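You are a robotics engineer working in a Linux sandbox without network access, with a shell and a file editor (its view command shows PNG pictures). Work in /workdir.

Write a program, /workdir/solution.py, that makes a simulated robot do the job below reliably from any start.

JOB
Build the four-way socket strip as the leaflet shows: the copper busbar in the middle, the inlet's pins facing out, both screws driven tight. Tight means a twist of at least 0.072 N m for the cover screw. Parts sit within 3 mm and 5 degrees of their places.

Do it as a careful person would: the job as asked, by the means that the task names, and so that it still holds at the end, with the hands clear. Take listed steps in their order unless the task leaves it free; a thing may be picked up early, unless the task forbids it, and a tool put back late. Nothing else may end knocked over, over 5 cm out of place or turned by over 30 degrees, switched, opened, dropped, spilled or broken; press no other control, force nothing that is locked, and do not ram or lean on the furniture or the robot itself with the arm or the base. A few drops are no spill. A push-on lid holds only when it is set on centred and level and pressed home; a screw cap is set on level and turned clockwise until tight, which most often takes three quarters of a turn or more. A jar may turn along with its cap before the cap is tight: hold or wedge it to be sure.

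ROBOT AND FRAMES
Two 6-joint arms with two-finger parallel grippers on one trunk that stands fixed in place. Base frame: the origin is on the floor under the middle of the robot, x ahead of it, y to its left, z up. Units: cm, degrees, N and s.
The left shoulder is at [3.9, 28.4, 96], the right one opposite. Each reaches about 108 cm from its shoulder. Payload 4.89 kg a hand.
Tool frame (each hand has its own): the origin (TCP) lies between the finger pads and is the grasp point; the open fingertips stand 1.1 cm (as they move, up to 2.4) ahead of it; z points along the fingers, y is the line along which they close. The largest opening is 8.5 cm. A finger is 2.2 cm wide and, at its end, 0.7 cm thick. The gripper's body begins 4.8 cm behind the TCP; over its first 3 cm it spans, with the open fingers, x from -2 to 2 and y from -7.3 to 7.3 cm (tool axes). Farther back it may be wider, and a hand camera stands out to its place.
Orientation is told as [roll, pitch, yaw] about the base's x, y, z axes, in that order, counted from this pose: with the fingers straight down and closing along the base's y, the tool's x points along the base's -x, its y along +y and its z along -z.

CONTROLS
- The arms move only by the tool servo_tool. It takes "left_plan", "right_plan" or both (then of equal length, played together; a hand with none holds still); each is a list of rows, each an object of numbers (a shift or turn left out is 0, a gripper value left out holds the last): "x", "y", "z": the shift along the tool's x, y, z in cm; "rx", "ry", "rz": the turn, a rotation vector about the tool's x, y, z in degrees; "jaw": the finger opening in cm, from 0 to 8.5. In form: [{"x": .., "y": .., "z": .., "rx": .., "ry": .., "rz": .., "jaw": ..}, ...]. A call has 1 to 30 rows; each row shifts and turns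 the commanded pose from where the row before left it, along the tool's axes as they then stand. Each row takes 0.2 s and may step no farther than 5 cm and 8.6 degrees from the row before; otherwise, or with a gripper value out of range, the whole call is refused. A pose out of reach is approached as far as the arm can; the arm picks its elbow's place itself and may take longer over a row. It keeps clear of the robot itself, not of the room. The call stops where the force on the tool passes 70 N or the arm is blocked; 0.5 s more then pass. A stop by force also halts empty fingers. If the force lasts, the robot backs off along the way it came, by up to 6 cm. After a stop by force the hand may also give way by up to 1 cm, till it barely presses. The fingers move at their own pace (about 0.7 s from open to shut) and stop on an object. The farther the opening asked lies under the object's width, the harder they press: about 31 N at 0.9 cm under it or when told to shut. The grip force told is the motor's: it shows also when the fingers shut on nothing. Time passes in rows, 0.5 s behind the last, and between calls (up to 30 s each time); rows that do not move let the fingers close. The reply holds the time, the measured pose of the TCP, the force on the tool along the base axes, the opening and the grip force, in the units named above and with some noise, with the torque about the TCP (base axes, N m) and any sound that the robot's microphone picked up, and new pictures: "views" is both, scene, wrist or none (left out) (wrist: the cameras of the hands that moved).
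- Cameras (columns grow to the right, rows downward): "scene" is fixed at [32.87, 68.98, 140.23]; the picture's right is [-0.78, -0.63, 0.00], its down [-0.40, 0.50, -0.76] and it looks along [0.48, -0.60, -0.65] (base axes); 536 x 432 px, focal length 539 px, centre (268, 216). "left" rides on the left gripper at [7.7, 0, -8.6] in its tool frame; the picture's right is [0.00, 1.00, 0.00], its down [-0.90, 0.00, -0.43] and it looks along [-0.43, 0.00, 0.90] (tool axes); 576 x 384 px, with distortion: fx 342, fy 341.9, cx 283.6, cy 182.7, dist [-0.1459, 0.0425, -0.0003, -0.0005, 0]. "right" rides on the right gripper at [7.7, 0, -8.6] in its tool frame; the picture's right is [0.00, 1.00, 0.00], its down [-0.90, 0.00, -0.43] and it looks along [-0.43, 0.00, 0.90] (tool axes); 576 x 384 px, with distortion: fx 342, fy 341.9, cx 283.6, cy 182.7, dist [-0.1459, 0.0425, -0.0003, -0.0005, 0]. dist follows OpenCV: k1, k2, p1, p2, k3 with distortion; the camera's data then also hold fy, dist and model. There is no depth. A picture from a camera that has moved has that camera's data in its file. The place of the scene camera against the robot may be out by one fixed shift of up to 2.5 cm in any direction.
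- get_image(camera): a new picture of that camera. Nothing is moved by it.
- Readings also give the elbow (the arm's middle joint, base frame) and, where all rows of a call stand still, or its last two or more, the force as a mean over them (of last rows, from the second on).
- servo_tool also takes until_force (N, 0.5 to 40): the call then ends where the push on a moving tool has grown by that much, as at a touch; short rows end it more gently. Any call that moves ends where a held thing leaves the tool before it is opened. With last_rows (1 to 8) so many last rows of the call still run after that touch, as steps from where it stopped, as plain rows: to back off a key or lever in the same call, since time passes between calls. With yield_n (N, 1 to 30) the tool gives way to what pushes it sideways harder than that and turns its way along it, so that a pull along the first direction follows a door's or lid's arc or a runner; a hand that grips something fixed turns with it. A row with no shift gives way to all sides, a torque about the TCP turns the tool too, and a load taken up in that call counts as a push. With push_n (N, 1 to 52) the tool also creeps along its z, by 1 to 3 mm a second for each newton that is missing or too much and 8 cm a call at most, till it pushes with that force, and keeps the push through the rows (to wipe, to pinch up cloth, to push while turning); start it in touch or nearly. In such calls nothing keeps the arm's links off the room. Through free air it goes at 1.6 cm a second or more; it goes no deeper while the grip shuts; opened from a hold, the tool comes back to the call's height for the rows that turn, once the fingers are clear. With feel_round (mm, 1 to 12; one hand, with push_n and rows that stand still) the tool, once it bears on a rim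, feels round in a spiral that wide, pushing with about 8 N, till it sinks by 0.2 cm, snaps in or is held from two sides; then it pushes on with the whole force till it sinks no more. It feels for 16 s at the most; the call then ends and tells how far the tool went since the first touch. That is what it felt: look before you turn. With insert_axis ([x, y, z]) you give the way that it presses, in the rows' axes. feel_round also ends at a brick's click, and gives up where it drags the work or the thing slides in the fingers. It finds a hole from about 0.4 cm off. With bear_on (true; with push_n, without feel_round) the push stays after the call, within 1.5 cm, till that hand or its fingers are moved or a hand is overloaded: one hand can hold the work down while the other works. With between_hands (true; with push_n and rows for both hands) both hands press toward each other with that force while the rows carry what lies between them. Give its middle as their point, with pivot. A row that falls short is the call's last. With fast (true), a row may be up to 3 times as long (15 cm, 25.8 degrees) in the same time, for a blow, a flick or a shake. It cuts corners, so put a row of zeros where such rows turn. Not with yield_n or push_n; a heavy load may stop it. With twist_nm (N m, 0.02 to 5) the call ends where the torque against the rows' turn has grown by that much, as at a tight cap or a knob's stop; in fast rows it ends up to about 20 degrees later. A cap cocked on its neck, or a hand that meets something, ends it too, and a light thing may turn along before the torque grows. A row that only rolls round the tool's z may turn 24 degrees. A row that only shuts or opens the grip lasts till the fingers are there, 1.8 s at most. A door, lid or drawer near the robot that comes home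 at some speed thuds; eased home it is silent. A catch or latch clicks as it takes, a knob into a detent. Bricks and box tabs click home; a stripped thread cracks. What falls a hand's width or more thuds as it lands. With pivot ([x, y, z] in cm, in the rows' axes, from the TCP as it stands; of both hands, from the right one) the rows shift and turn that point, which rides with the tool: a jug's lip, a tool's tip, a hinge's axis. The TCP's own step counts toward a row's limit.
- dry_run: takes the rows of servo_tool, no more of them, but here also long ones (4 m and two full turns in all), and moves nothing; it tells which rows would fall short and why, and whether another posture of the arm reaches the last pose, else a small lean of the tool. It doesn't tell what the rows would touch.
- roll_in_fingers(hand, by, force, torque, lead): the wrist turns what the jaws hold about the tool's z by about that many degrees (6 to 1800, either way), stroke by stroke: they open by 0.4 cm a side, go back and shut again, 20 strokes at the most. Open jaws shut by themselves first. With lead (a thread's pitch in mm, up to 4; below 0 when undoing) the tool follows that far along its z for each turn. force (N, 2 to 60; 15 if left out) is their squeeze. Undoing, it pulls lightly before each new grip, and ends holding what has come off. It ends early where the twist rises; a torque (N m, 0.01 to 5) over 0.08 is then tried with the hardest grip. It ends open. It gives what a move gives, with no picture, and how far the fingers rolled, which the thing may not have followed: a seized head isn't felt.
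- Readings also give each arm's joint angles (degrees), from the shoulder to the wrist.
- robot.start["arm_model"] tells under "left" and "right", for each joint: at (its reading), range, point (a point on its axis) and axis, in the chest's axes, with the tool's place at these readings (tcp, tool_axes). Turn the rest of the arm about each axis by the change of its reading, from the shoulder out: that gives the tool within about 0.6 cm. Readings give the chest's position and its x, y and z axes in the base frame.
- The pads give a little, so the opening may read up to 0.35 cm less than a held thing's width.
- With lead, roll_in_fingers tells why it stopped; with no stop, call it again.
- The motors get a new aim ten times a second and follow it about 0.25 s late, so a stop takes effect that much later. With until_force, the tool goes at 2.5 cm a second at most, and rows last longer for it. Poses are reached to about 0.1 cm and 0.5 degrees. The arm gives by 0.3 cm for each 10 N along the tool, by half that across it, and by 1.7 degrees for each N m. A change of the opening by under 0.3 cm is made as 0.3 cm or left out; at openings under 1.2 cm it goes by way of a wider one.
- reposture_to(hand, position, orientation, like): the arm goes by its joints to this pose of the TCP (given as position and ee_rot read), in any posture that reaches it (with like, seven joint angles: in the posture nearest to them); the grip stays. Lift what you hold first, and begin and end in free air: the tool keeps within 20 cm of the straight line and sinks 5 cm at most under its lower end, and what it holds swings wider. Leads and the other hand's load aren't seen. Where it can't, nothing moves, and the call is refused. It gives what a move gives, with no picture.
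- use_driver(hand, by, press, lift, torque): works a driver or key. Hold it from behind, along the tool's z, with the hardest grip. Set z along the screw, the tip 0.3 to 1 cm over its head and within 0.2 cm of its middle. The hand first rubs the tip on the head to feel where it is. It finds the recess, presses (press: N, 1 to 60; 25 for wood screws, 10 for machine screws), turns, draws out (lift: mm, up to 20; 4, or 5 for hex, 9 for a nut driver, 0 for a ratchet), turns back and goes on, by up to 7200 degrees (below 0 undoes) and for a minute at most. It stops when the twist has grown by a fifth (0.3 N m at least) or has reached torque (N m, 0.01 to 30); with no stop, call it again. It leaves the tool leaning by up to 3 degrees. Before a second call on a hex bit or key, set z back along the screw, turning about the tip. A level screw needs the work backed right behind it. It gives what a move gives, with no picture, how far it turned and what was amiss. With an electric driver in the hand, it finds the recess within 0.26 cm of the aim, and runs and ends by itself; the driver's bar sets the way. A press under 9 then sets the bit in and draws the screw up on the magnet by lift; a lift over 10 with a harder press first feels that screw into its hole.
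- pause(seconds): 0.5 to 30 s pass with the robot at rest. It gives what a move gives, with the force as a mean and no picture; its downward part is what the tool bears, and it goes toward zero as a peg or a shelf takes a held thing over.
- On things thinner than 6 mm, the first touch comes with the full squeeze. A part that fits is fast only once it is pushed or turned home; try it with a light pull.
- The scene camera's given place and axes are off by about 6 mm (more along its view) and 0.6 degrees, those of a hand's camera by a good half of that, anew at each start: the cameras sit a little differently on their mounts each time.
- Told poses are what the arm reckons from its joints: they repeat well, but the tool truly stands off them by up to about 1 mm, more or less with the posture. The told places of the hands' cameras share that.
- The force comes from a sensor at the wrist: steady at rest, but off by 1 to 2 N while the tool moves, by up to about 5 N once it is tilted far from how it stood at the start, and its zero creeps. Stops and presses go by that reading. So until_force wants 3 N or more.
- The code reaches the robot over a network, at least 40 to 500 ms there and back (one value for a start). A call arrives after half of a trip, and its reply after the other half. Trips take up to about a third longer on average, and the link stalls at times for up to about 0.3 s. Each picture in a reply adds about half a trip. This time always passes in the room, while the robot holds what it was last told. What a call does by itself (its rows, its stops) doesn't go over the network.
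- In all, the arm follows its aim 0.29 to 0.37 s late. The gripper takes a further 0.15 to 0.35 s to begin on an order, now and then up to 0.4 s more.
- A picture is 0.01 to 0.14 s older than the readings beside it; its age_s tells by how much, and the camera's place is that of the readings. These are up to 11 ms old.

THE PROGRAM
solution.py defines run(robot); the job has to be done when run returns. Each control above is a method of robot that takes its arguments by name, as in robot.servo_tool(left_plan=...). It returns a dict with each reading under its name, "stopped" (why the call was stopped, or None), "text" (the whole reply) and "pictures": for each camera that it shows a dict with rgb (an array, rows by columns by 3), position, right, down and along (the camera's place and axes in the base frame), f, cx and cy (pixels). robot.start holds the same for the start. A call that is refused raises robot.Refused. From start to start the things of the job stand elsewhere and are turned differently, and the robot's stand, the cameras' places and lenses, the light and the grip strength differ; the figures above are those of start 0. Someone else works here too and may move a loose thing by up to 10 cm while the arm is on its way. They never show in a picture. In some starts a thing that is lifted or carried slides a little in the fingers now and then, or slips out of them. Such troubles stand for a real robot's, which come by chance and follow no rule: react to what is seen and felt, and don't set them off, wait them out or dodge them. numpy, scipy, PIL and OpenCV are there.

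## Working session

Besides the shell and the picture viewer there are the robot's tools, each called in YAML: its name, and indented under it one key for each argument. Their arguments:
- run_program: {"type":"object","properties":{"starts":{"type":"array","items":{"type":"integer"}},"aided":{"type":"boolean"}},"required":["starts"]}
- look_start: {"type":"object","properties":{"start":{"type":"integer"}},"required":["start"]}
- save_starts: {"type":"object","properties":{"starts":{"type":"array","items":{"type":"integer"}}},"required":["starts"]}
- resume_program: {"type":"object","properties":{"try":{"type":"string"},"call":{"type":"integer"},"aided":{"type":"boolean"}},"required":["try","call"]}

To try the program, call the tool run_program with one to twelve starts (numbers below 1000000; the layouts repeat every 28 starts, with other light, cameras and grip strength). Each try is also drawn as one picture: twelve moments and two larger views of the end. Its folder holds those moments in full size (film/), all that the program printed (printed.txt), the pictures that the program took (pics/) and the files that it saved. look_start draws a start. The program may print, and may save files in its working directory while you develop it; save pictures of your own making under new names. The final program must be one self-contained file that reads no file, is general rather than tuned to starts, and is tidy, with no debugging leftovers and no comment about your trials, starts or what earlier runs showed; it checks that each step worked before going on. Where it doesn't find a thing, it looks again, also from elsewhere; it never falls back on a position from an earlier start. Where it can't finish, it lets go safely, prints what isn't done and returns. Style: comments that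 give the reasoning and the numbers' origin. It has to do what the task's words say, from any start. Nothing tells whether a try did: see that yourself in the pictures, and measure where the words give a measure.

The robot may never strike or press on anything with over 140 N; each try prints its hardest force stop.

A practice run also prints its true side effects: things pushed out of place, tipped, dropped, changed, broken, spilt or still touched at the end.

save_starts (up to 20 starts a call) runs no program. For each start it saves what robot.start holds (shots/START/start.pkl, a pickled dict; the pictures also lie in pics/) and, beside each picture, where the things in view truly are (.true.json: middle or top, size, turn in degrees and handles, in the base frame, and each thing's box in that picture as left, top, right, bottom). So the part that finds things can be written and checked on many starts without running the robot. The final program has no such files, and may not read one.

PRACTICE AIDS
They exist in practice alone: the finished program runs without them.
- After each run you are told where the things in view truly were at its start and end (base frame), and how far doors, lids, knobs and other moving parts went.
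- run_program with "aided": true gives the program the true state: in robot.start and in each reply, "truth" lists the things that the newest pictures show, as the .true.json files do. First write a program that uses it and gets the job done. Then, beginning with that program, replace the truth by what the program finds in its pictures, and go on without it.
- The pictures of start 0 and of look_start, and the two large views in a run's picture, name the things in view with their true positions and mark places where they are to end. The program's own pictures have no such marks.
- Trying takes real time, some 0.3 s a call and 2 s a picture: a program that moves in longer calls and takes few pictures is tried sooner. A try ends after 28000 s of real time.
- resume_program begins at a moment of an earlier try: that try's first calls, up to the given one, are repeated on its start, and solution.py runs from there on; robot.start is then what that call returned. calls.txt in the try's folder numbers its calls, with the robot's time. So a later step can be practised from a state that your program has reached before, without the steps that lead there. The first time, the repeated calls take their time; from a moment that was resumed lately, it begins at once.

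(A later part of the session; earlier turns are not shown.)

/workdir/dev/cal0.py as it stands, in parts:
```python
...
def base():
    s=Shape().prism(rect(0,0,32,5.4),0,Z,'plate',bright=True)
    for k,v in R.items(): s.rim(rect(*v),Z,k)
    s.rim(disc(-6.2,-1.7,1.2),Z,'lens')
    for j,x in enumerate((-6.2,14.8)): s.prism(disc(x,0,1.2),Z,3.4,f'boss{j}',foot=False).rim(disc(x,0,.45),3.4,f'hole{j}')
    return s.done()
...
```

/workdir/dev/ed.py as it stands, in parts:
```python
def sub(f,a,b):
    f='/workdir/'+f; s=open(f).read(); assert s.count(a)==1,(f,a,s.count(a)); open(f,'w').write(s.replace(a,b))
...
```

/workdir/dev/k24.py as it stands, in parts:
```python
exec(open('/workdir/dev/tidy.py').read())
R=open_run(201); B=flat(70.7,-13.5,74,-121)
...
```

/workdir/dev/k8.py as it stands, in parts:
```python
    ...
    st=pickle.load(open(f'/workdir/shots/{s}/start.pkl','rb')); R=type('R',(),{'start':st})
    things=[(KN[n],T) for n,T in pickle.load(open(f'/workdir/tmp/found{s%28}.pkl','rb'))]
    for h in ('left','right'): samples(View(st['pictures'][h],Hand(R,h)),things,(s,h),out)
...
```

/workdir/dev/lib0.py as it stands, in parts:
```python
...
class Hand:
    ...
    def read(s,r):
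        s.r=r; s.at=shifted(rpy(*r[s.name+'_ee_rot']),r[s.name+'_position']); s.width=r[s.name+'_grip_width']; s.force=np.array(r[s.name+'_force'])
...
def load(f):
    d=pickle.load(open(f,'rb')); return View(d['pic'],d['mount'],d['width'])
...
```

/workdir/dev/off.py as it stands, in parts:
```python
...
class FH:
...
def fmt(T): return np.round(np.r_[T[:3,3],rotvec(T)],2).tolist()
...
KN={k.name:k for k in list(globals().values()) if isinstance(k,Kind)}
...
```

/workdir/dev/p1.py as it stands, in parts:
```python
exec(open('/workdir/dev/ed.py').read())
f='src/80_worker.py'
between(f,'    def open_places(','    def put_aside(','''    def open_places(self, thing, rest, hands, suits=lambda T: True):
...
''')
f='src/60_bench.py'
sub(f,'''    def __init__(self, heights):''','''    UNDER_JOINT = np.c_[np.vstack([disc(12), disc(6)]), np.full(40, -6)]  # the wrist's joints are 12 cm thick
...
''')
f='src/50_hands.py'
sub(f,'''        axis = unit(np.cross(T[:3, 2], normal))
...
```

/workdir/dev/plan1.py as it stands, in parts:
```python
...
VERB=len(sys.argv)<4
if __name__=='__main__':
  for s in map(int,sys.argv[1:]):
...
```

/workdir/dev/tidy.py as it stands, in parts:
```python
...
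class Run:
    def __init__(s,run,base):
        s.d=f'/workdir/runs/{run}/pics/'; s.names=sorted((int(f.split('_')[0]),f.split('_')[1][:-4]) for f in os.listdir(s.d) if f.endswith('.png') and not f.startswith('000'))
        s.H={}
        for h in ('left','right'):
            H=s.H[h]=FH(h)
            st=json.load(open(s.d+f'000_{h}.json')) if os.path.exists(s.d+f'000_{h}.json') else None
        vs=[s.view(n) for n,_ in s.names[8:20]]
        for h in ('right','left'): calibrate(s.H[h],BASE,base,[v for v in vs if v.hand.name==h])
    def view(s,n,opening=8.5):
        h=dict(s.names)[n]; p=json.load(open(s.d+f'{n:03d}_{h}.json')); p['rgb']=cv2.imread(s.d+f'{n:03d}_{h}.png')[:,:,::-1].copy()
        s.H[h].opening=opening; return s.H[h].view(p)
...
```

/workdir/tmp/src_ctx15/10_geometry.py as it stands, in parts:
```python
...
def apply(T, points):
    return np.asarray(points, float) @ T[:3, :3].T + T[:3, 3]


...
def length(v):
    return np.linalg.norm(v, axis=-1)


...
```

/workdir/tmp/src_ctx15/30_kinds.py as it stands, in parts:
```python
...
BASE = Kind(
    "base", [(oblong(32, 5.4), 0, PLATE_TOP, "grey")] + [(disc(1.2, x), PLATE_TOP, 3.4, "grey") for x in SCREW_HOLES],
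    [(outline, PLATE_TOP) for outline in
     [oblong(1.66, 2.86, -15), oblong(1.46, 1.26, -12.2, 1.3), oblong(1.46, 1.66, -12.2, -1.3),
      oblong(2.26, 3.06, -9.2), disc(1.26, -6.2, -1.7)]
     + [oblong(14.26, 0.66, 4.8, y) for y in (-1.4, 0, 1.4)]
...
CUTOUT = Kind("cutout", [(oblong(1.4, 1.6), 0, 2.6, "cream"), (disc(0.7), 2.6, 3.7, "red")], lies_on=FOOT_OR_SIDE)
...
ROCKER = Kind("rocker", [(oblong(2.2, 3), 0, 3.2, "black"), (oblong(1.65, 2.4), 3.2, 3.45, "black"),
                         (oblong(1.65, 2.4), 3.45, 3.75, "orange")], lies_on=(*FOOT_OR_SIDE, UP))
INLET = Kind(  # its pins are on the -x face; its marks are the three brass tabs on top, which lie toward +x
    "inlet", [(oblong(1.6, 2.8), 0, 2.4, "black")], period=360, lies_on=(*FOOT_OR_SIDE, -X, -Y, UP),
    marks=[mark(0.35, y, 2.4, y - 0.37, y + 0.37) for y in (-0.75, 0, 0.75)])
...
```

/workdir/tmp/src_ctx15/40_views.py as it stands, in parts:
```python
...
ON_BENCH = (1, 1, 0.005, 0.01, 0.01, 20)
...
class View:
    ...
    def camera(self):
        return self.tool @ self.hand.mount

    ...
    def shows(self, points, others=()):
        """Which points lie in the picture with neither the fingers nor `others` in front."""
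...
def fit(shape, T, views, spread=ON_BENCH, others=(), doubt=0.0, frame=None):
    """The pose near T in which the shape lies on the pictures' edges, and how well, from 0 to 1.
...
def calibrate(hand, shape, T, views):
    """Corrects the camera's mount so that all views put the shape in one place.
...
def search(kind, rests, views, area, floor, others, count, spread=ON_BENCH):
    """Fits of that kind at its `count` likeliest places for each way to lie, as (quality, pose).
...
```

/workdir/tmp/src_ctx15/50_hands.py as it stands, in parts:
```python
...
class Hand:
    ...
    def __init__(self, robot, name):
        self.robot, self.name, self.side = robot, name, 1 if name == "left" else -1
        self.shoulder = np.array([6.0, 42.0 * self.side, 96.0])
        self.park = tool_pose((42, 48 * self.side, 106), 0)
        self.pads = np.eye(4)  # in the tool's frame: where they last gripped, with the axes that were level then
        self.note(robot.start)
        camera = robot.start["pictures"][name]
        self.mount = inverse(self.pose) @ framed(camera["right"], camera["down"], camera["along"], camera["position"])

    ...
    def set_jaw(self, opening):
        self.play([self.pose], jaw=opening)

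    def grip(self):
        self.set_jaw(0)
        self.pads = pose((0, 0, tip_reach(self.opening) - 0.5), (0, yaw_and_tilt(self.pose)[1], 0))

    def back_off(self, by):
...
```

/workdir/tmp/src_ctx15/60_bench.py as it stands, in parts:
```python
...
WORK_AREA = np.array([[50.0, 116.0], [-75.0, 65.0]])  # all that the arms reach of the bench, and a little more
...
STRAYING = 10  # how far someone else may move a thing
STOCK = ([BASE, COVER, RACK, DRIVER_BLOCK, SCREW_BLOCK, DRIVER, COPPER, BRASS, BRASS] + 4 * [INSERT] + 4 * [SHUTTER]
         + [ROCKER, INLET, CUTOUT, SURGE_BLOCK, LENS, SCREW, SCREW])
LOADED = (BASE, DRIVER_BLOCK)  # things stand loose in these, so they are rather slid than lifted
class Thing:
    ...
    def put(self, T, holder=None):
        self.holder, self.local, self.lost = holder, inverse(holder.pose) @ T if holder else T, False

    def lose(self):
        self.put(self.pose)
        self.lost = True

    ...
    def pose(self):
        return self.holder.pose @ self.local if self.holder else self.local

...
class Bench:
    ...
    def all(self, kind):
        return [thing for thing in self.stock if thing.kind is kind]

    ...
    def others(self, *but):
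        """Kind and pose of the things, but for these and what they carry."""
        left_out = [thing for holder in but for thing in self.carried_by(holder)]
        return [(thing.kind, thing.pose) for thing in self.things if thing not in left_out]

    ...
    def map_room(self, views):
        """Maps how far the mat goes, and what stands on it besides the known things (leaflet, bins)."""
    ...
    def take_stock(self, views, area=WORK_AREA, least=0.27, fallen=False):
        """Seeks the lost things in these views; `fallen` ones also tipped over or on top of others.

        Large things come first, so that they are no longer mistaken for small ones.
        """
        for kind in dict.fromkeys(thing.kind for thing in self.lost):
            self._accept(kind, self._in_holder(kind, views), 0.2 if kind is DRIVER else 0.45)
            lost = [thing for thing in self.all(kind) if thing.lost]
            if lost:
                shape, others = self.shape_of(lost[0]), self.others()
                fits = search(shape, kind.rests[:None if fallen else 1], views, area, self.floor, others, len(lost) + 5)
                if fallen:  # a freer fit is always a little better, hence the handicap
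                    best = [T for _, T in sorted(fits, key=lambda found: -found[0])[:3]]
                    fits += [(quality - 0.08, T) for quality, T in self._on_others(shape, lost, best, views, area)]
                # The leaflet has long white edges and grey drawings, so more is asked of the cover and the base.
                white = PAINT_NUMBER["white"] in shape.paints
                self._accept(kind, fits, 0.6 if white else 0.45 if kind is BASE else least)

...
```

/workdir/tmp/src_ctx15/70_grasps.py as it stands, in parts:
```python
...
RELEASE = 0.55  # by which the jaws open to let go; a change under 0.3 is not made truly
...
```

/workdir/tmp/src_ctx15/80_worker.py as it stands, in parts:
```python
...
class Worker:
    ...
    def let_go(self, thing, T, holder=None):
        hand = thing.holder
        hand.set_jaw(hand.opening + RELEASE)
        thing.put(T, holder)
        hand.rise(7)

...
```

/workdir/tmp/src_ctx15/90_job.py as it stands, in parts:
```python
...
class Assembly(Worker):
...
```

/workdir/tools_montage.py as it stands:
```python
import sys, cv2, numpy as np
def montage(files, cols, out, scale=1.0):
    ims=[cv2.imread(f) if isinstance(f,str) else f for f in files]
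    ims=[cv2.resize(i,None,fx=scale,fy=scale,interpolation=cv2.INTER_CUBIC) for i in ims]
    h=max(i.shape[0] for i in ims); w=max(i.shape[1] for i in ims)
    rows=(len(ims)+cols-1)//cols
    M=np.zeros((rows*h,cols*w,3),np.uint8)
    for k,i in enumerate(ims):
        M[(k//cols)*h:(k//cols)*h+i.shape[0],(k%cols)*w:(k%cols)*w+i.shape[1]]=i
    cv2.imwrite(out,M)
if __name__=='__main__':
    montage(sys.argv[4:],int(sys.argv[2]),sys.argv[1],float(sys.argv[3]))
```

```bash
cd /workdir && export OMP_NUM_THREADS=1 OPENBLAS_NUM_THREADS=1 && cat > dev/k28.py <<'E'
exec(open('/workdir/dev/tidy.py').read())
class Rb: start=_st; Refused=KeyError
def replay(run):
    """the survey of a tidy run, from its pictures"""
    R=Run.__new__(Run); R.d=f'/workdir/runs/{run}/pics/'
    R.names=sorted((int(f.split('_')[0]),f.split('_')[1][:-4]) for f in os.listdir(R.d) if f.endswith('.png') and not f.startswith('000'))
    R.H={h:FH(h) for h in ('left','right')}
    w=Assembly(Rb); w.note=lambda *a:None; b=w.bench
    views=[R.view(n) for n,_ in R.names[:8]]
    b.map_room(views); b.take_stock(views); b.map_room(views)
    close=[R.view(n) for n,_ in R.names[8:20]]
    for h in ('right','left'): calibrate(R.H[h],BASE,w.base.pose,[v for v in close if v.hand.name==h])
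    for t in b.stock: t.lose()
    views+=close
    b.take_stock(views)
    return R,w,views
def show(b):
    for t in b.stock: print('  ',t.kind.name,'LOST' if t.lost else (round(float(t.quality),2),fmt(t.pose)))
if __name__=='__main__':
    t0=time.time(); R,w,views=replay(sys.argv[1]); show(w.bench); print(time.time()-t0)
    print([ (n,h) for n,h in R.names[20:40]])
    b=w.bench
    for kind in (ROCKER,INLET):
        oth=[(t.kind,t.pose) for t in b.things if t.kind not in (ROCKER,INLET)]
        for rests in (kind.rests[:1],kind.rests[1:]):
            fits=search(kind,rests,views,WORK_AREA,b.floor,oth,6)
            seen=[]
            for q,T in sorted(fits,key=lambda f:-f[0]):
                if all(length(T[:2,3]-s)>3 for s in seen): seen.append(T[:2,3]); print(kind.name,len(rests),round(q,2),fmt(T))
                if len(seen)>3: break
E
time python3 dev/k28.py 077_start221
```

```text
   base (0.83, [76.97, -6.23, 74.0, -0.0, -0.0, -90.29])
   cover (0.84, [89.22, -8.94, 74.0, -0.0, -0.0, -106.23])
   busbar rack (0.86, [68.65, 23.93, 74.0, 0.0, 0.0, 90.18])
   screwdriver's block (0.79, [78.58, -47.24, 74.0, 0.0, -0.0, 89.88])
   screw block (0.57, [87.94, -32.87, 74.0, -0.0, -0.0, 90.26])
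   screwdriver (0.54, [78.57, -47.22, 74.4, 0.0, -0.0, 119.45])
   copper busbar (0.64, [85.57, 13.69, 74.0, 0.0, -0.0, 171.61])
   brass busbar (0.65, [68.68, 23.91, 74.4, 0.0, -0.0, 90.31])
   brass busbar (0.64, [61.35, 28.06, 74.0, 0.0, -0.0, 91.46])
   insert (0.66, [97.29, 38.26, 74.0, 0.0, 0.0, -150.44])
   insert (0.64, [66.75, 9.28, 74.0, -0.0, 0.0, 110.81])
   insert (0.63, [77.79, 35.85, 74.0, 0.0, 0.0, 83.35])
   insert (0.55, [92.86, 19.13, 74.0, 0.0, -0.0, -1.34])
   shutter (0.7, [67.92, 1.67, 74.0, -0.0, -0.0, 167.82])
   shutter (0.64, [67.83, -34.24, 74.0, -0.0, -0.0, 63.99])
   shutter (0.64, [69.53, -12.58, 74.0, 0.0, 0.0, -103.28])
   shutter (0.53, [65.2, -25.65, 74.0, -0.0, 0.0, -7.41])
   rocker (0.36, [71.04, -29.52, 74.0, 0.0, -0.0, 19.35])
   inlet LOST
   cutout (0.75, [58.53, -23.63, 74.0, -0.0, 0.0, 33.46])
   surge block (0.68, [78.81, -27.14, 74.0, -0.0, -0.0, -175.55])
   pilot lens (0.75, [72.95, -33.86, 74.0, -0.0, -0.0, 64.73])
   screw (0.58, [86.67, -43.53, 74.2, -96.49, 37.84, 106.49])
   screw (0.53, [94.26, -29.23, 74.2, -28.24, 80.92, 31.16])
161.4269106388092
[(60, 'left'), (62, 'left'), (64, 'left'), (67, 'left'), (71, 'right'), (73, 'right'), (75, 'right'), (78, 'right'), (81, 'right'), (83, 'right'), (86, 'right'), (90, 'left'), (92, 'left'), (94, 'left'), (96, 'left'), (100, 'right'), (102, 'right'), (104, 'right'), (107, 'right'), (110, 'right')]
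rocker 1 0.36 [71.04, -29.52, 74.0, 0.0, -0.0, 19.35]
rocker 1 0.35 [69.46, -18.39, 74.0, 0.0, -0.0, 123.95]
rocker 1 0.13 [55.09, 5.34, 74.0, 0.0, -0.0, -179.31]
rocker 1 0.08 [109.72, 53.52, 74.0, -0.0, -0.0, 88.87]
rocker 3 0.37 [70.16, -28.24, 75.1, 54.83, 77.36, -54.83]
rocker 3 0.26 [71.23, -31.27, 75.1, -83.31, 58.99, 83.31]
rocker 3 0.14 [55.69, 6.03, 77.75, -0.94, -180.0, -0.0]
rocker 3 0.14 [69.49, -18.27, 77.75, 96.51, 151.94, -0.0]
inlet 1 0.7 [71.29, -29.28, 74.0, -0.0, 0.0, 19.7]
inlet 1 0.16 [96.04, 38.62, 74.0, 0.0, -0.0, -157.3]
inlet 1 0.06 [91.04, 19.68, 74.0, 0.0, -0.0, -178.09]
inlet 1 0.05 [55.61, 6.04, 74.0, -0.0, 0.0, 130.84]
inlet 5 0.64 [71.29, -29.29, 76.4, 177.34, 30.81, -0.0]
inlet 5 0.4 [96.3, 36.56, 74.8, -28.36, 86.72, 28.36]
inlet 5 0.26 [95.73, 39.72, 75.4, -0.1, 127.24, -127.24]
inlet 5 0.25 [91.58, 19.59, 76.4, 28.06, 177.8, 0.0]
real	3m38.046s
user	3m35.872s
sys	0m2.059s
```

```bash
cd /workdir && export OMP_NUM_THREADS=1 OPENBLAS_NUM_THREADS=1 && grep -n "^RELEASE" src/*
cat > dev/k29.py <<'E'
exec(open('/workdir/dev/tidy.py').read())
class Rb: start=_st; Refused=KeyError
def quick(run):
    s=int(run.split('start')[1]); found=pickle.load(open(f'/workdir/tmp/found{s%28}.pkl','rb'))
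    base=next(T for n,T in found if n=='base')
    R=Run(run,base); views=[R.view(n) for n,_ in R.names[:20]]
    return R,views,[(KN[n],T) for n,T in found]
if __name__=='__main__':
  for d in sorted(glob.glob('/workdir/runs/07[27]_start*')+glob.glob('/workdir/runs/06[67]_start*'),reverse=True):
    run=d.split('/')[-1]
    try:
        R,views,found=quick(run)
        oth=[(k,T) for k,T in found if k not in (ROCKER,INLET)]; out=[]
        for kind in (ROCKER,INLET):
            for at in (ROCKER,INLET):
                p=next(T for k,T in found if k is at)[:2,3]
                fits=search(kind,kind.rests[:1],views,p[:,None]+[-4.,4],lambda g:np.full(g.shape[:-1],74.),oth,1)
                out.append(f"{kind.name}@{at.name} {max([q for q,_ in fits]+[0]):.2f}")
        print(run,*out,flush=True)
    except Exception as e: print(run,repr(e),flush=True)
E
nohup python3 dev/k29.py > tmp/k29.txt 2>&1 &
cat > solution.py <<'E'
import numpy as np
def show(tag, r):
    print('##', tag, r['time_s'], r['stopped'], r['right_position'], r['right_ee_rot'], r['right_force'], r['right_moment'], r['right_grip_width'], r['right_grip_force'])
    for t in r.get('truth') or ():
        if any(k in t['name'] for k in ('cover', 'base')): print('   ', {k: v for k, v in t.items() if k not in ('box', 'handles', 'size')})
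def run(robot):
    print(robot.start['text']); show('start', robot.start)
    r = robot.servo_tool(right_plan=[{}, {}], views='both'); show('still', r)
    r = robot.servo_tool(right_plan=[{'jaw': r['right_grip_width'] + 0.9}], views='both'); show('open', r); print(r['text'])
E
```

```text
src/70_grasps.py:9:RELEASE = 0.55  # by which the jaws open to let go; a change under 0.3 is not made truly
```

resume_program:
  try: "077_start228"
  call: 606
  aided: true

```text
start 228: the program ran to its end; ended at 1929 s after 2 calls; force stops 0; side effects: way cover is still touched; picture: runs/078_start228/film.png
truly, at the start (base frame, cm): strip base middle [72.0, -17.7, 75.7], turned -91.0 degrees; brass busbar middle [59.0, 19.2, 74.8], turned 94.0 degrees; copper busbar middle [73.5, 12.9, 75.2], turned -89.0 degrees; brass busbar middle [69.9, 12.8, 75.2], turned -89.0 degrees; socket insert middle [83.6, 5.1, 75.1], turned 29.0 degrees; safety shutter middle [58.8, -17.6, 74.5], turned -25.0 degrees; socket insert middle [83.7, 16.3, 75.1], turned 0.0 degrees; safety shutter middle [64.3, -9.9, 74.5], turned 69.0 degrees; socket insert middle [68.3, 31.3, 75.1], turned -155.0 degrees; safety shutter middle [95.3, -41.7, 74.5], turned -58.0 degrees; socket insert middle [90.1, 17.6, 75.1], turned -88.0 degrees; safety shutter middle [62.9, -36.2, 74.5], turned -95.0 degrees; power inlet middle [64.4, -27.0, 75.2], turned 178.0 degrees; overload cutout middle [67.1, -39.6, 75.8], turned -146.0 degrees; surge block middle [77.5, -54.8, 75.1], turned 4.0 degrees; rocker unit middle [67.4, -50.8, 75.9], turned 101.0 degrees
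truly, at the end (base frame, cm): strip base middle [72.2, -18.2, 75.7], turned -91.0 degrees; brass busbar middle [73.5, -23.0, 75.2], turned 89.0 degrees; copper busbar middle [72.1, -23.0, 75.2], turned -91.0 degrees; brass busbar middle [70.7, -23.0, 75.2], turned -90.0 degrees; socket insert middle [72.0, -29.6, 75.5], turned 90.0 degrees; safety shutter middle [72.0, -29.6, 76.9], turned -90.0 degrees; socket insert middle [72.1, -25.2, 75.5], turned -91.0 degrees; safety shutter middle [72.2, -16.4, 76.9], turned 90.0 degrees; socket insert middle [72.2, -16.4, 75.5], turned 90.0 degrees; socket insert middle [72.2, -20.8, 75.5], turned -91.0 degrees; safety shutter middle [72.1, -25.2, 76.9], turned -91.0 degrees; power inlet middle [72.3, -3.2, 75.6], turned -91.0 degrees; rocker unit middle [72.3, -9.0, 76.3], turned 90.0 degrees; strip cover middle [72.2, -18.2, 76.2], turned -91.0 degrees; cover screw middle [72.0, -32.9, 77.4], turned 99.0 degrees; screw holder middle [87.8, -43.0, 74.8], turned -90.0 degrees
ght_force: [-1.2, 2.2, 0.3]
right_moment: [-0.06, 0.17, 0.01]
right_grip_width: 0.0
right_grip_force: 32.7
right_joint angles: [-2.5, 37.3, 0.0, 93.0, 128.9, 90.3, 72.4]
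right_elbow: [31.7, -42.41, 129.78]
right joints allow a turn about the tool's z of: [100.0, -240.0]
chest position: [-0.04, 0.01, 96.0]
chest axes: [[1.0, 0.0, 0.0001], [0.0, 1.0, -0.0001], [-0.0001, 0.0001, 1.0]]
stopped in row 6 (right hand): the force on the tool changed by as much as was asked; the commanded pose now lies on the row's line, as far along as the tool got
## start 1924.8 stopped in row 6 (right hand): the force on the tool changed by as much as was asked; the commanded pose now lies on the row's line, as far along as the tool got [71.61, -31.62, 80.11] [-1.3, 0.1, -75.0] [-1.2, 2.2, 0.3] [-0.06, 0.17, 0.01] 0.0 32.7
    {'name': 'strip base', 'centre': [72.2, -18.2, 75.7], 'yaw': -91.0, 'tilt': 0, 'foot_top_z': [74.0, 77.5]}
## still 1926.4 None [71.63, -31.62, 80.12] [-1.3, 0.0, -75.0] [-1.2, 2.1, -0.1] [-0.04, 0.1, 0.01] 0.0 32.8
    {'name': 'strip base', 'centre': [72.2, -18.2, 75.7], 'yaw': -91.0, 'tilt': 0, 'foot_top_z': [74.0, 77.5]}
    {'name': 'strip cover', 'centre': [72.2, -18.2, 76.2], 'yaw': -91.0, 'tilt': 0, 'foot_top_z': [74.7, 77.8]}
## open 1928.8 None [71.69, -31.79, 80.18] [-1.2, 0.0, -75.0] [0.6, 0.1, 0.1] [-0.13, 0.02, -0.01] 0.99 0.1
    {'name': 'strip base', 'centre': [72.2, -18.2, 75.7], 'yaw': -91.0, 'tilt': 0, 'foot_top_z': [74.0, 77.4]}
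    {'name': 'strip cover', 'centre': [72.2, -18.2, 76.2], 'yaw': -91.0, 'tilt': 0, 'foot_top_z': [74.7, 77.8]}
    {'name': 'cover screw', 'centre': [72.0, -32.9, 77.4], 'yaw': 99.0, 'tilt': 0, 'foot_top_z': [76.2, 78.6]}
time_s: 1928.8
left_position: [42.04, 48.1, 105.97]
left_ee_rot: [0.0, -0.2, -0.1]
left_force: [1.4, -0.3, 0.8]
left_mean force: [1.35, -0.16, 0.91]
left_moment: [0.05, 0.22, 0.01]
left_grip_width: 8.51
left_grip_force: 0.2
left_joint angles: [-31.2, -20.4, 0.0, 118.8, 98.5, 89.9, -31.3]
left_elbow: [-6.32, 33.7, 135.79]
right_position: [71.69, -31.79, 80.18]
right_ee_rot: [-1.2, 0.0, -75.0]
right_force: [0.6, 0.1, 0.1]
right_mean force: [0.15, 1.0, 0.04]
right_moment: [-0.13, 0.02, -0.01]
right_grip_width: 0.99
right_grip_force: 0.1
right_joint angles: [-2.6, 37.2, 0.0, 92.9, 129.0, 90.4, 72.4]
right_elbow: [31.7, -42.49, 129.8]
right joints allow a turn about the tool's z of: [100.0, -240.0]
chest position: [-0.03, 0.0, 96.0]
chest axes: [[1.0, 0.0, 0.0], [0.0, 1.0, 0.0], [0.0, 0.0, 1.0]]
```

```bash
cd /workdir; cat tmp/k29.txt; ls runs/078_start228/pics; P=runs/078_start228/pics; python3 tools_montage.py tmp/m078.png 2 1.5 $(ls $P/*right.png | tail -2); grep -h "gripped screw " runs/06*/log.txt runs/05*/log.txt runs/07*/log.txt | awk '{print $6}' | sort -n | uniq -c
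cat > solution.py <<'E'
def show(tag, r):
    print('##', tag, r['time_s'], r['stopped'], r['right_position'], r['right_force'], r['right_grip_width'], r['right_grip_force'])
    for t in r.get('truth') or ():
        if any(k in t['name'] for k in ('cover', 'base')): print('   ', {k: v for k, v in t.items() if k not in ('box', 'handles', 'size')})
def run(robot):
    r = robot.servo_tool(right_plan=[{'jaw': 0.55}], views='none'); show('open', r)
    r = robot.servo_tool(right_plan=[{'z': -1}] * 4, views='both'); show('risen', r)
E
```

```text
077_start231 rocker@rocker 0.50 rocker@inlet 0.23 inlet@rocker 0.09 inlet@inlet 0.74
077_start230 rocker@rocker 0.57 rocker@inlet 0.20 inlet@rocker 0.13 inlet@inlet 0.73
077_start229 rocker@rocker 0.55 rocker@inlet 0.26 inlet@rocker 0.08 inlet@inlet 0.74
077_start228 rocker@rocker 0.41 rocker@inlet 0.17 inlet@rocker 0.14 inlet@inlet 0.61
077_start227 rocker@rocker 0.59 rocker@inlet 0.25 inlet@rocker 0.09 inlet@inlet 0.63
077_start226 rocker@rocker 0.51 rocker@inlet 0.21 inlet@rocker 0.10 inlet@inlet 0.60
077_start225 rocker@rocker 0.59 rocker@inlet 0.21 inlet@rocker 0.32 inlet@inlet 0.64
077_start224 rocker@rocker 0.49 rocker@inlet 0.21 inlet@rocker 0.11 inlet@inlet 0.70
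077_start223 rocker@rocker 0.54 rocker@inlet 0.27 inlet@rocker 0.18 inlet@inlet 0.72
077_start222 rocker@rocker 0.68 rocker@inlet 0.22 inlet@rocker 0.14 inlet@inlet 0.71
077_start221 rocker@rocker 0.35 rocker@inlet 0.36 inlet@rocker 0.09 inlet@inlet 0.70
077_start220 rocker@rocker 0.59 rocker@inlet 0.26 inlet@rocker 0.23 inlet@inlet 0.75
072_start219 rocker@rocker 0.64 rocker@inlet 0.16 inlet@rocker 0.08 inlet@inlet 0.65
072_start218 rocker@rocker 0.48 rocker@inlet 0.26 inlet@rocker 0.26 inlet@inlet 0.43
072_start217 rocker@rocker 0.42 rocker@inlet 0.27 inlet@rocker 0.13 inlet@inlet 0.75
072_start216 rocker@rocker 0.42 rocker@inlet 0.17 inlet@rocker 0.15 inlet@inlet 0.58
072_start215 rocker@rocker 0.60 rocker@inlet 0.10 inlet@rocker 0.18 inlet@inlet 0.65
072_start214 rocker@rocker 0.63 rocker@inlet 0.18 inlet@rocker 0.18 inlet@inlet 0.75
072_start213 rocker@rocker 0.63 rocker@inlet 0.28 inlet@rocker 0.28 inlet@inlet 0.67
072_start212 rocker@rocker 0.42 rocker@inlet 0.19 inlet@rocker 0.03 inlet@inlet 0.47
072_start211 rocker@rocker 0.51 rocker@inlet 0.29 inlet@rocker 0.13 inlet@inlet 0.62
072_start210 rocker@rocker 0.55 rocker@inlet 0.14 inlet@rocker 0.14 inlet@inlet 0.56
067_start209 FileNotFoundError(2, 'No such file or directory')
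067_start208 FileNotFoundError(2, 'No such file or directory')
067_start207 FileNotFoundError(2, 'No such file or directory')
067_start206 FileNotFoundError(2, 'No such file or directory')
067_start205 FileNotFoundError(2, 'No such file or directory')
067_start204 FileNotFoundError(2, 'No such file or directory')
067_start203 FileNotFoundError(2, 'No such file or directory')
067_start202 FileNotFoundError(2, 'No such file or directory')
067_start201 FileNotFoundError(2, 'No such file or directory')
066_start200 FileNotFoundError(2, 'No such file or directory')
666_right.json
666_right.png
666_scene.json
666_scene.png
667_right.json
667_right.png
667_scene.json
667_scene.png
      2 0.00
      1 0.41
      4 0.86
     23 0.87
     33 0.88
     23 0.89
      2 0.90
      5 0.91
      1 0.92
      2 0.93
      2 0.95
      7 0.96
```

View /workdir/tmp/m078.png

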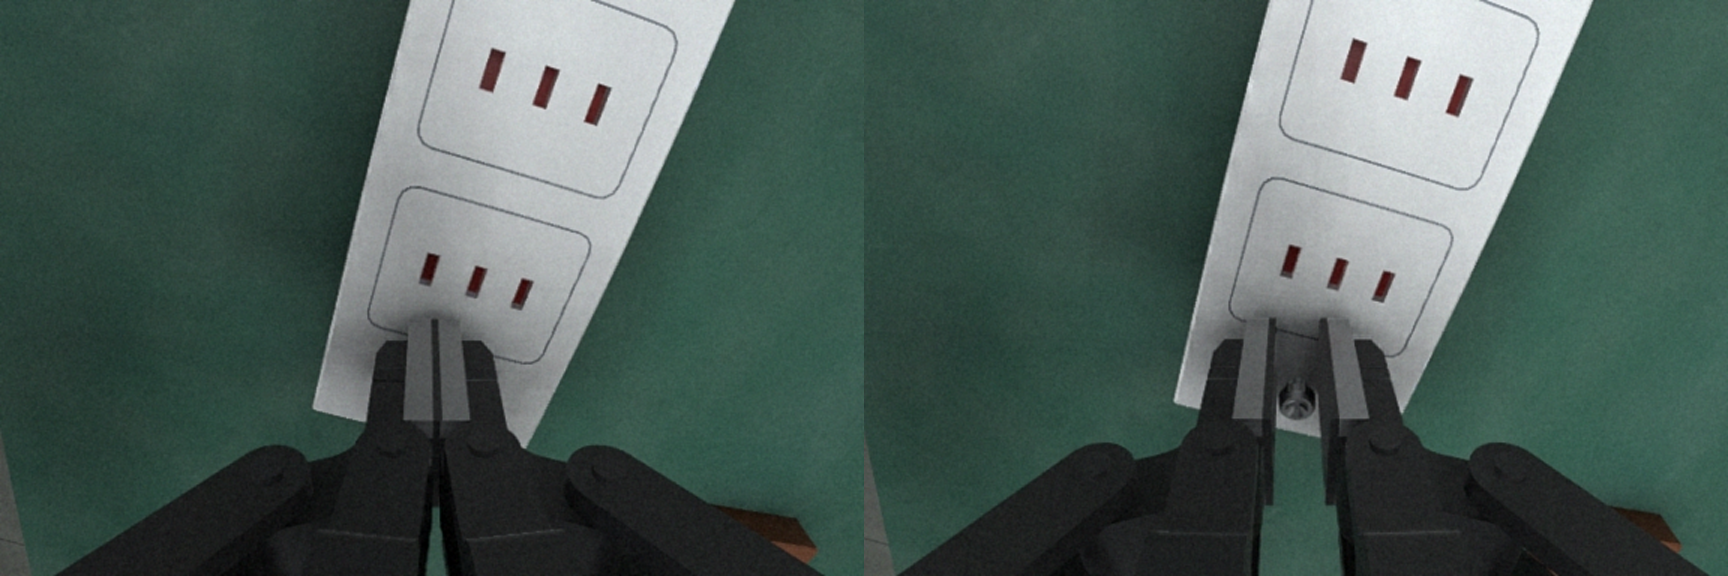

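resume_program:
  try: "077_start228"
  call: 606
  aided: true

```text
start 228: the program ran to its end; ended at 1929 s after 2 calls; force stops 1, the hardest at 222 N; side effects: none; picture: runs/079_start228/film.png
truly, at the start (base frame, cm): strip base middle [72.0, -17.7, 75.7], turned -91.0 degrees; brass busbar middle [59.0, 19.2, 74.8], turned 94.0 degrees; copper busbar middle [73.5, 12.9, 75.2], turned -89.0 degrees; brass busbar middle [69.9, 12.8, 75.2], turned -89.0 degrees; socket insert middle [83.6, 5.1, 75.1], turned 29.0 degrees; safety shutter middle [58.8, -17.6, 74.5], turned -25.0 degrees; socket insert middle [83.7, 16.3, 75.1], turned 0.0 degrees; safety shutter middle [64.3, -9.9, 74.5], turned 69.0 degrees; socket insert middle [68.3, 31.3, 75.1], turned -155.0 degrees; safety shutter middle [95.3, -41.7, 74.5], turned -58.0 degrees; socket insert middle [90.1, 17.6, 75.1], turned -88.0 degrees; safety shutter middle [62.9, -36.2, 74.5], turned -95.0 degrees; power inlet middle [64.4, -27.0, 75.2], turned 178.0 degrees; overload cutout middle [67.1, -39.6, 75.8], turned -146.0 degrees; surge block middle [77.5, -54.8, 75.1], turned 4.0 degrees; rocker unit middle [67.4, -50.8, 75.9], turned 101.0 degrees
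truly, at the end (base frame, cm): strip base middle [68.5, -17.6, 75.7], turned -75.0 degrees; socket insert middle [71.4, -28.6, 75.6], turned 106.0 degrees; safety shutter middle [71.4, -28.6, 76.9], turned -74.0 degrees; socket insert middle [70.3, -24.4, 75.5], turned -75.0 degrees; safety shutter middle [70.2, -24.4, 76.9], turned -75.0 degrees; power inlet middle [63.9, -3.6, 75.9], turned -174.0 degrees; rocker unit middle [66.2, -8.7, 76.3], turned 105.0 degrees; strip cover middle [68.7, -17.6, 76.6], turned -74.0 degrees; cover screw middle [72.6, -31.9, 78.2], turned -180.0 degrees; screw holder middle [87.8, -43.0, 74.8], turned -90.0 degrees; cross screwdriver middle [91.4, -55.9, 81.9], turned -56.0 degrees; screwdriver holder middle [91.4, -55.9, 76.7], turned -56.0 degrees; leaflet middle [106.3, -11.6, 87.3], turned -95.0 degrees; bar holder middle [69.9, 12.8, 74.5], turned -89.0 degrees
## open 1926.2 stopped in row 1 (right hand): the force on the tool passed its limit at 222 N (the readings are from after the stop); the commanded pose is now the measured one [71.86, -30.73, 80.55] [2.6, 2.3, 0.0] 0.82 2.9
    {'name': 'strip base', 'centre': [68.5, -17.6, 75.7], 'yaw': -75.0, 'tilt': 0, 'foot_top_z': [74.0, 77.4]}
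    {'name': 'strip cover', 'centre': [68.7, -17.6, 76.6], 'yaw': -74.0, 'tilt': 2, 'foot_top_z': [74.9, 78.4]}
## risen 1928.3 None [71.88, -30.89, 84.51] [0.4, 0.1, -1.2] 0.53 0.1
    {'name': 'strip base', 'centre': [68.5, -17.6, 75.7], 'yaw': -75.0, 'tilt': 0, 'foot_top_z': [74.0, 77.4]}
    {'name': 'strip cover', 'centre': [68.7, -17.6, 76.6], 'yaw': -74.0, 'tilt': 1, 'foot_top_z': [75.0, 78.2]}
    {'name': 'cover screw', 'centre': [72.6, -31.9, 78.2], 'yaw': -180.0, 'tilt': 35, 'foot_top_z': [76.9, 79.6]}
```

```bash
cd /workdir && export OMP_NUM_THREADS=1 OPENBLAS_NUM_THREADS=1 && cat dev/ed.py && cat dev/final.sh && python3 - <<'E'
exec(open('dev/ed.py').read())
sub('src/50_hands.py','''        self.pads = np.eye(4)  # in the tool's frame: where they last gripped, with the axes that were level then
''','''        self.pads = np.eye(4)  # in the tool's frame: where they last gripped, with the axes that were level then
        self.gripped_width = 0.0
''')
sub('src/50_hands.py','''        self.set_jaw(0)
        self.pads = pose(''','''        self.set_jaw(0)
        self.gripped_width = self.opening
        self.pads = pose(''')
sub('src/80_worker.py','''        hand.set_jaw(hand.opening + RELEASE)
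        thing.put(T, holder)''','''        # The pads may have squeezed it out and shut beside it; opened too little, they would catch it again.
        hand.set_jaw(max(hand.opening, hand.gripped_width) + RELEASE)
        thing.put(T, holder)''')
sub('src/60_bench.py','''STOCK = ([BASE,''','''# In the order in which they are sought. Large things come first, so that they are no longer mistaken for small
# ones; but the inlet, which its marks tell for sure, comes before the rocker, which it resembles.
STOCK = ([BASE,''')
sub('src/60_bench.py','[ROCKER, INLET, CUTOUT','[INLET, ROCKER, CUTOUT')
sub('src/60_bench.py','''        """Seeks the lost things in these views; `fallen` ones also tipped over or on top of others.

        Large things come first, so that they are no longer mistaken for small ones.
        """
''','''        """Seeks the lost things in these views; `fallen` ones also tipped over or on top of others."""
''')
E
diff -r tmp/src_ctx15 src; cat src/20_shapes* | sed -n 1,70p
cat > dev/k30.py <<'E'
exec(open('/workdir/dev/k29.py').read().split("if __name__")[0])
ims=[]
for run in ('077_start221','077_start228','072_start217','077_start222'):
    R,views,found=quick(run); T=next(T for k,T in found if k is ROCKER); oth=[(k,t) for k,t in found if k is not ROCKER]
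    near=sorted((v for v in views if v.shows(apply(T,[.5*UP]),oth)[0]),key=lambda v:length(v.camera[:3,3]-T[:3,3]))[:3]
    T,q=fit(ROCKER,T,near,ON_BENCH,oth,.8); print(run,q,[round(fit(ROCKER,T,[v],ON_BENCH,oth)[1],2) for v in near])
    ims+=[why(v,ROCKER,T,oth,45,4) for v in near]
montage(ims,6,'/workdir/tmp/m30.png',.8)
E
python3 dev/k30.py; (nohup python3 - > tmp/k28.txt 2>&1 <<'E' &
exec(open('/workdir/dev/k28.py').read().split("if __name__")[0])
R,w,views=replay('077_start221'); show(w.bench)
E
)
```

```text
def sub(f,a,b):
    f='/workdir/'+f; s=open(f).read(); assert s.count(a)==1,(f,a,s.count(a)); open(f,'w').write(s.replace(a,b))
def between(f,a,b,new):
    f='/workdir/'+f; s=open(f).read(); assert s.count(a)==1,(f,a,s.count(a)); i=s.index(a); j=s.index(b,i+1) if b else len(s); open(f,'w').write(s[:i]+new+s[j:])
#!/bin/bash
cd /workdir; cat src/*.py | grep -v '# DEV$' > solution.py; python3 -m py_compile solution.py
python3 - <<'P'
import ast,re,collections
s=open('/workdir/solution.py').read(); t=ast.parse(s)
print(len(s.splitlines()),'lines; longest',max(map(len,s.splitlines())),'; over 120:',[i+1 for i,l in enumerate(s.splitlines()) if len(l)>120])
words=collections.Counter(re.findall(r'\w+',s))
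defs=[n.name for n in ast.walk(t) if isinstance(n,(ast.FunctionDef,ast.ClassDef))]+[n.id for n in ast.walk(t) if isinstance(n,ast.Name) and isinstance(n.ctx,ast.Store)]+[n.attr for n in ast.walk(t) if isinstance(n,ast.Attribute) and isinstance(n.ctx,ast.Store)]
print('once:',[d for d in set(defs) if words[d]==1])
for f in ast.walk(t):
    if isinstance(f,ast.FunctionDef):
        st={n.id for n in ast.walk(f) if isinstance(n,ast.Name) and isinstance(n.ctx,ast.Store)}|{a.arg for a in f.args.args}; ld={n.id for n in ast.walk(f) if isinstance(n,ast.Name) and isinstance(n.ctx,ast.Load)}
        if st-ld-{'_','self'}: print('unused in',f.name,st-ld-{'_','self'})
print([l.strip() for l in s.splitlines() if re.search(r'DEV|self\.note\(|truth|open\(|pickle',l)])
P
date
diff -r tmp/src_ctx15/50_hands.py src/50_hands.py
52a53
>         self.gripped_width = 0.0
176a178
>         self.gripped_width = self.opening
diff -r tmp/src_ctx15/60_bench.py src/60_bench.py
11a12,13
> # In the order in which they are sought. Large things come first, so that they are no longer mistaken for small
> # ones; but the inlet, which its marks tell for sure, comes before the rocker, which it resembles.
13c15
<          + [ROCKER, INLET, CUTOUT, SURGE_BLOCK, LENS, SCREW, SCREW])
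---
>          + [INLET, ROCKER, CUTOUT, SURGE_BLOCK, LENS, SCREW, SCREW])
202,205c204
<         """Seeks the lost things in these views; `fallen` ones also tipped over or on top of others.
< 
<         Large things come first, so that they are no longer mistaken for small ones.
<         """
---
>         """Seeks the lost things in these views; `fallen` ones also tipped over or on top of others."""
diff -r tmp/src_ctx15/80_worker.py src/80_worker.py
201c201,202
<         hand.set_jaw(hand.opening + RELEASE)
---
>         # The pads may have squeezed it out and shut beside it; opened too little, they would catch it again.
>         hand.set_jaw(max(hand.opening, hand.gripped_width) + RELEASE)


# ---------------------------------------------------------------------------------------------
# Colours
# ---------------------------------------------------------------------------------------------

# A colour is told relative to the bench's green mat around it, which cancels the light and the
# camera's cast: (log red/green, log blue/green, log brightness). Each paint is a line through
# this space, measured from faces in shadow to faces in glare, and a tolerance of its hue.
PAINTS = {
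    "mat": (0.07, [(0, 0, -0.7), (0, 0, 0.1), (0.04, 0.02, 0.3)]),
    "black": (0.09, [(0, 0, -1.0), (-0.05, -0.02, -1.5), (0.07, 0.05, -1.9), (0.1, 0.05, -1.1), (0.35, 0.16, -0.9),
                     (0.35, 0.16, -0.1)]),
    "grey": (0.06, [(0.25, 0.15, -0.7), (0.31, 0.2, -0.2), (0.32, 0.18, 0.6)]),
    "white": (0.07, [(0.22, 0.12, -0.1), (0.33, 0.16, 0.6), (0.33, 0.14, 1.2)]),
    "steel": (0.07, [(0.2, 0.09, -0.5), (0.25, 0.12, 0.2), (0.33, 0.15, 0.8)]),
    "cream": (0.06, [(0.3, -0.05, -0.3), (0.35, -0.03, 0.2), (0.44, 0.01, 0.65), (0.41, 0.03, 1.0)]),
    "brass": (0.11, [(0.85, -1.15, -1.1), (0.75, -0.75, -0.7), (0.35, -0.65, -0.6), (0.55, -0.45, 0.2),
                     (0.4, -0.27, 0.8), (0.48, -0.58, 1.1), (0.58, -0.68, 0.2)]),
    "copper": (0.10, [(1.2, -0.6, -1.1), (0.68, -0.43, -0.9), (0.95, -0.3, -0.1), (0.72, -0.15, 0.3),
                      (0.55, -0.12, 0.9), (0.84, -0.32, 0.8), (0.9, -0.32, 0.2)]),
    "wood": (0.10, [(0.6, -0.5, -1.5), (0.95, -0.3, -0.7), (0.75, -0.14, -0.2), (0.62, -0.04, 0.05),
                    (0.6, -0.12, -0.5), (0.65, -0.2, -1.0)]),
    "red": (0.15, [(1.9, 0, -1.4), (1.4, -0.04, -0.8), (1.8, 0.05, -0.2), (1.3, 0.11, 0.25), (1.0, 0.1, 0.45)]),
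    "orange": (0.12, [(1.0, -1.4, -0.6), (0.91, -1.15, 0.15), (0.85, -0.7, 0.45), (0.75, -0.42, 0.65)]),
    "yellow": (0.15, [(0.62, -1.4, -0.9), (0.6, -1.4, 0.2), (0.55, -0.7, 0.55)]),
    "blue": (0.14, [(-0.45, 0.62, -1.1), (-0.45, 0.65, -0.5), (-0.2, 0.62, 0.15), (0, 0.52, 0.5)]),
    "green": (0.12, [(-0.95, -0.53, -1.1), (-0.85, -0.52, -0.55), (-0.5, -0.38, -0.05), (-0.3, -0.25, 0.2)]),
}
PAINT_NUMBER = {name: number for number, name in enumerate(PAINTS)}
# Less blue than this is hardly any, and then only tells of the camera's black level.
COLOUR_LOW, COLOUR_STEP, COLOUR_CELLS = np.array([-1.3, -1.4, -2.0]), np.array([0.04, 0.04, 0.1]), (88, 60, 34)


def paint_table():
    """How well each cell of the colour space goes with each paint, from 0 to 1."""
    cells = COLOUR_LOW + COLOUR_STEP * np.indices(COLOUR_CELLS).reshape(3, -1).T
    table = []
    for hue_tolerance, line in PAINTS.values():
        scale = 1 / np.array([hue_tolerance, hue_tolerance, 0.15])
        nearest = np.inf
        for a, b in zip(line * scale, line[1:] * scale):
            along = np.clip((cells * scale - a) @ (b - a) / length(b - a) ** 2, 0, 1)
            nearest = np.minimum(nearest, length(cells * scale - a - along[:, None] * (b - a)))
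        table.append(1 / (1 + (nearest / 1.6) ** 4))
    return np.array(table, np.float32)


PAINT_TABLE = paint_table()


# ---------------------------------------------------------------------------------------------
# Shapes, built of upright prisms
# ---------------------------------------------------------------------------------------------


def oblong(sx, sy, x=0.0, y=0.0):
    return np.array([[-sx, -sy], [sx, -sy], [sx, sy], [-sx, sy]]) / 2 + (x, y)


def disc(diameter, x=0.0, y=0.0, corners=20):
    angle = (np.arange(corners) + 0.5) * 2 * np.pi / corners
    return diameter / 2 * np.c_[np.cos(angle), np.sin(angle)] + (x, y)


def sides(outline):
    """Start, end and outward normal of each side of an anticlockwise outline."""
    ends = np.roll(outline, -1, axis=0)
    along = unit(ends - outline)
    return list(zip(outline, ends, np.c_[along[:, 1], -along[:, 0], np.zeros(len(along))]))
077_start221 0.3467954922455401 [0.36, 0.35, 0.35]
077_start228 0.4343989964466008 [0.37, 0.8]
072_start217 0.43439213481723987 [0.42, 0.65, 0.19]
077_start222 0.6773226093937892 [0.67, 0.73, 0.73]
```

View /workdir/tmp/m30.png

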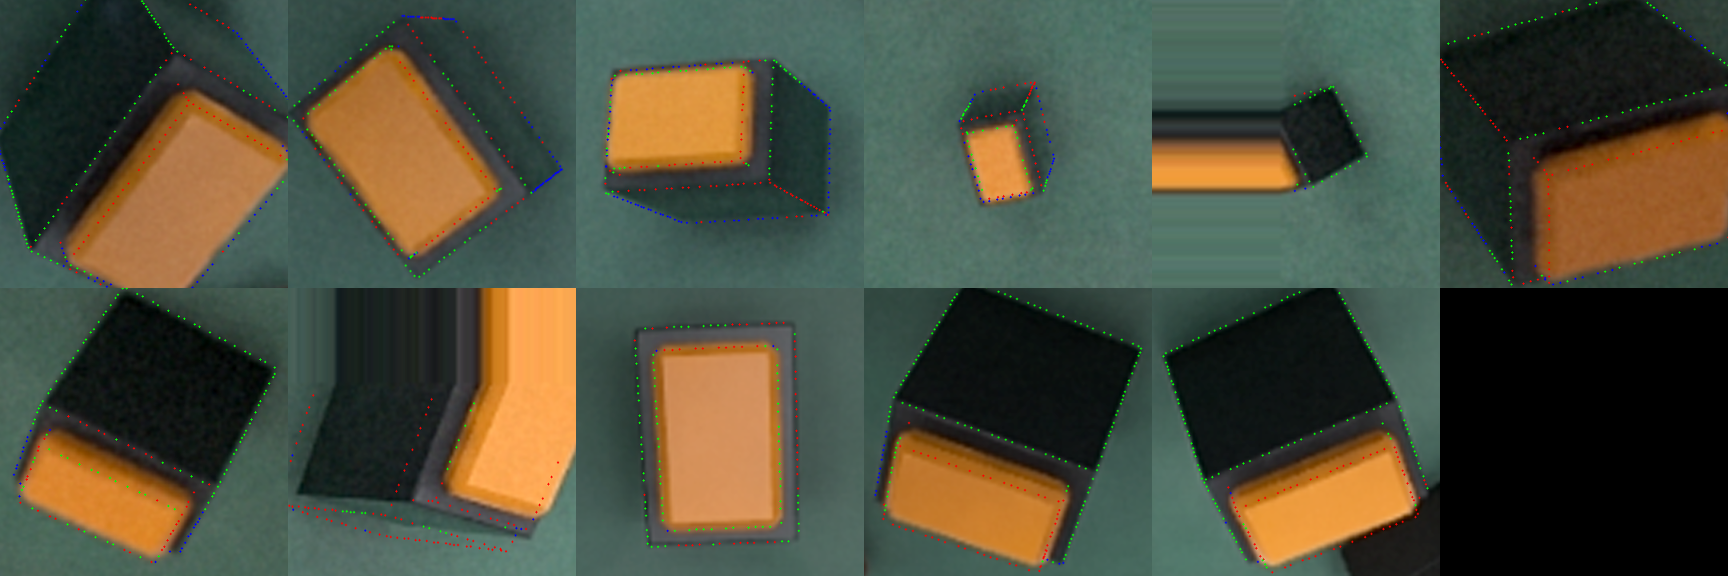

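```bash
cd /workdir && sed -i "s/'jaw': 0.55/'jaw': 0.88 + 0.55/" solution.py && tail -3 solution.py
```

```text
def run(robot):
    r = robot.servo_tool(right_plan=[{'jaw': 0.88 + 0.55}], views='none'); show('open', r)
    r = robot.servo_tool(right_plan=[{'z': -1}] * 4, views='both'); show('risen', r)
```

resume_program:
  try: "077_start228"
  call: 606
  aided: true

```text
start 228: the program ran to its end; ended at 1929 s after 2 calls; force stops 0; side effects: none; picture: runs/080_start228/film.png
truly, at the start (base frame, cm): strip base middle [72.0, -17.7, 75.7], turned -91.0 degrees; brass busbar middle [59.0, 19.2, 74.8], turned 94.0 degrees; copper busbar middle [73.5, 12.9, 75.2], turned -89.0 degrees; brass busbar middle [69.9, 12.8, 75.2], turned -89.0 degrees; socket insert middle [83.6, 5.1, 75.1], turned 29.0 degrees; safety shutter middle [58.8, -17.6, 74.5], turned -25.0 degrees; socket insert middle [83.7, 16.3, 75.1], turned 0.0 degrees; safety shutter middle [64.3, -9.9, 74.5], turned 69.0 degrees; socket insert middle [68.3, 31.3, 75.1], turned -155.0 degrees; safety shutter middle [95.3, -41.7, 74.5], turned -58.0 degrees; socket insert middle [90.1, 17.6, 75.1], turned -88.0 degrees; safety shutter middle [62.9, -36.2, 74.5], turned -95.0 degrees; power inlet middle [64.4, -27.0, 75.2], turned 178.0 degrees; overload cutout middle [67.1, -39.6, 75.8], turned -146.0 degrees; surge block middle [77.5, -54.8, 75.1], turned 4.0 degrees; rocker unit middle [67.4, -50.8, 75.9], turned 101.0 degrees
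truly, at the end (base frame, cm): strip base middle [72.1, -17.6, 75.7], turned -91.0 degrees; safety shutter middle [71.9, -29.0, 76.9], turned -91.0 degrees; safety shutter middle [71.9, -24.6, 76.9], turned -91.0 degrees; power inlet middle [72.4, -2.6, 75.6], turned -91.0 degrees; strip cover middle [72.1, -17.6, 76.2], turned -91.0 degrees; cover screw middle [71.8, -32.3, 78.0], turned -113.0 degrees; screw holder middle [87.8, -43.0, 74.8], turned -90.0 degrees; cross screwdriver middle [91.4, -55.9, 81.9], turned -56.0 degrees; screwdriver holder middle [91.4, -55.9, 76.7], turned -56.0 degrees; leaflet middle [106.3, -11.6, 87.3], turned -95.0 degrees
## open 1926.6 None [71.77, -31.7, 80.19] [1.5, 0.1, 1.4] 1.39 1.0
    {'name': 'strip base', 'centre': [72.1, -17.6, 75.7], 'yaw': -91.0, 'tilt': 0, 'foot_top_z': [74.0, 77.4]}
    {'name': 'strip cover', 'centre': [72.1, -17.6, 76.2], 'yaw': -91.0, 'tilt': 1, 'foot_top_z': [74.7, 77.8]}
## risen 1928.5 None [71.82, -31.72, 84.06] [0.2, 0.0, -1.5] 1.39 0.1
    {'name': 'strip base', 'centre': [72.1, -17.6, 75.7], 'yaw': -91.0, 'tilt': 0, 'foot_top_z': [74.0, 77.4]}
    {'name': 'strip cover', 'centre': [72.1, -17.6, 76.2], 'yaw': -91.0, 'tilt': 1, 'foot_top_z': [74.6, 77.8]}
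    {'name': 'cover screw', 'centre': [71.8, -32.3, 78.0], 'yaw': -113.0, 'tilt': 15, 'foot_top_z': [76.7, 79.3]}
```

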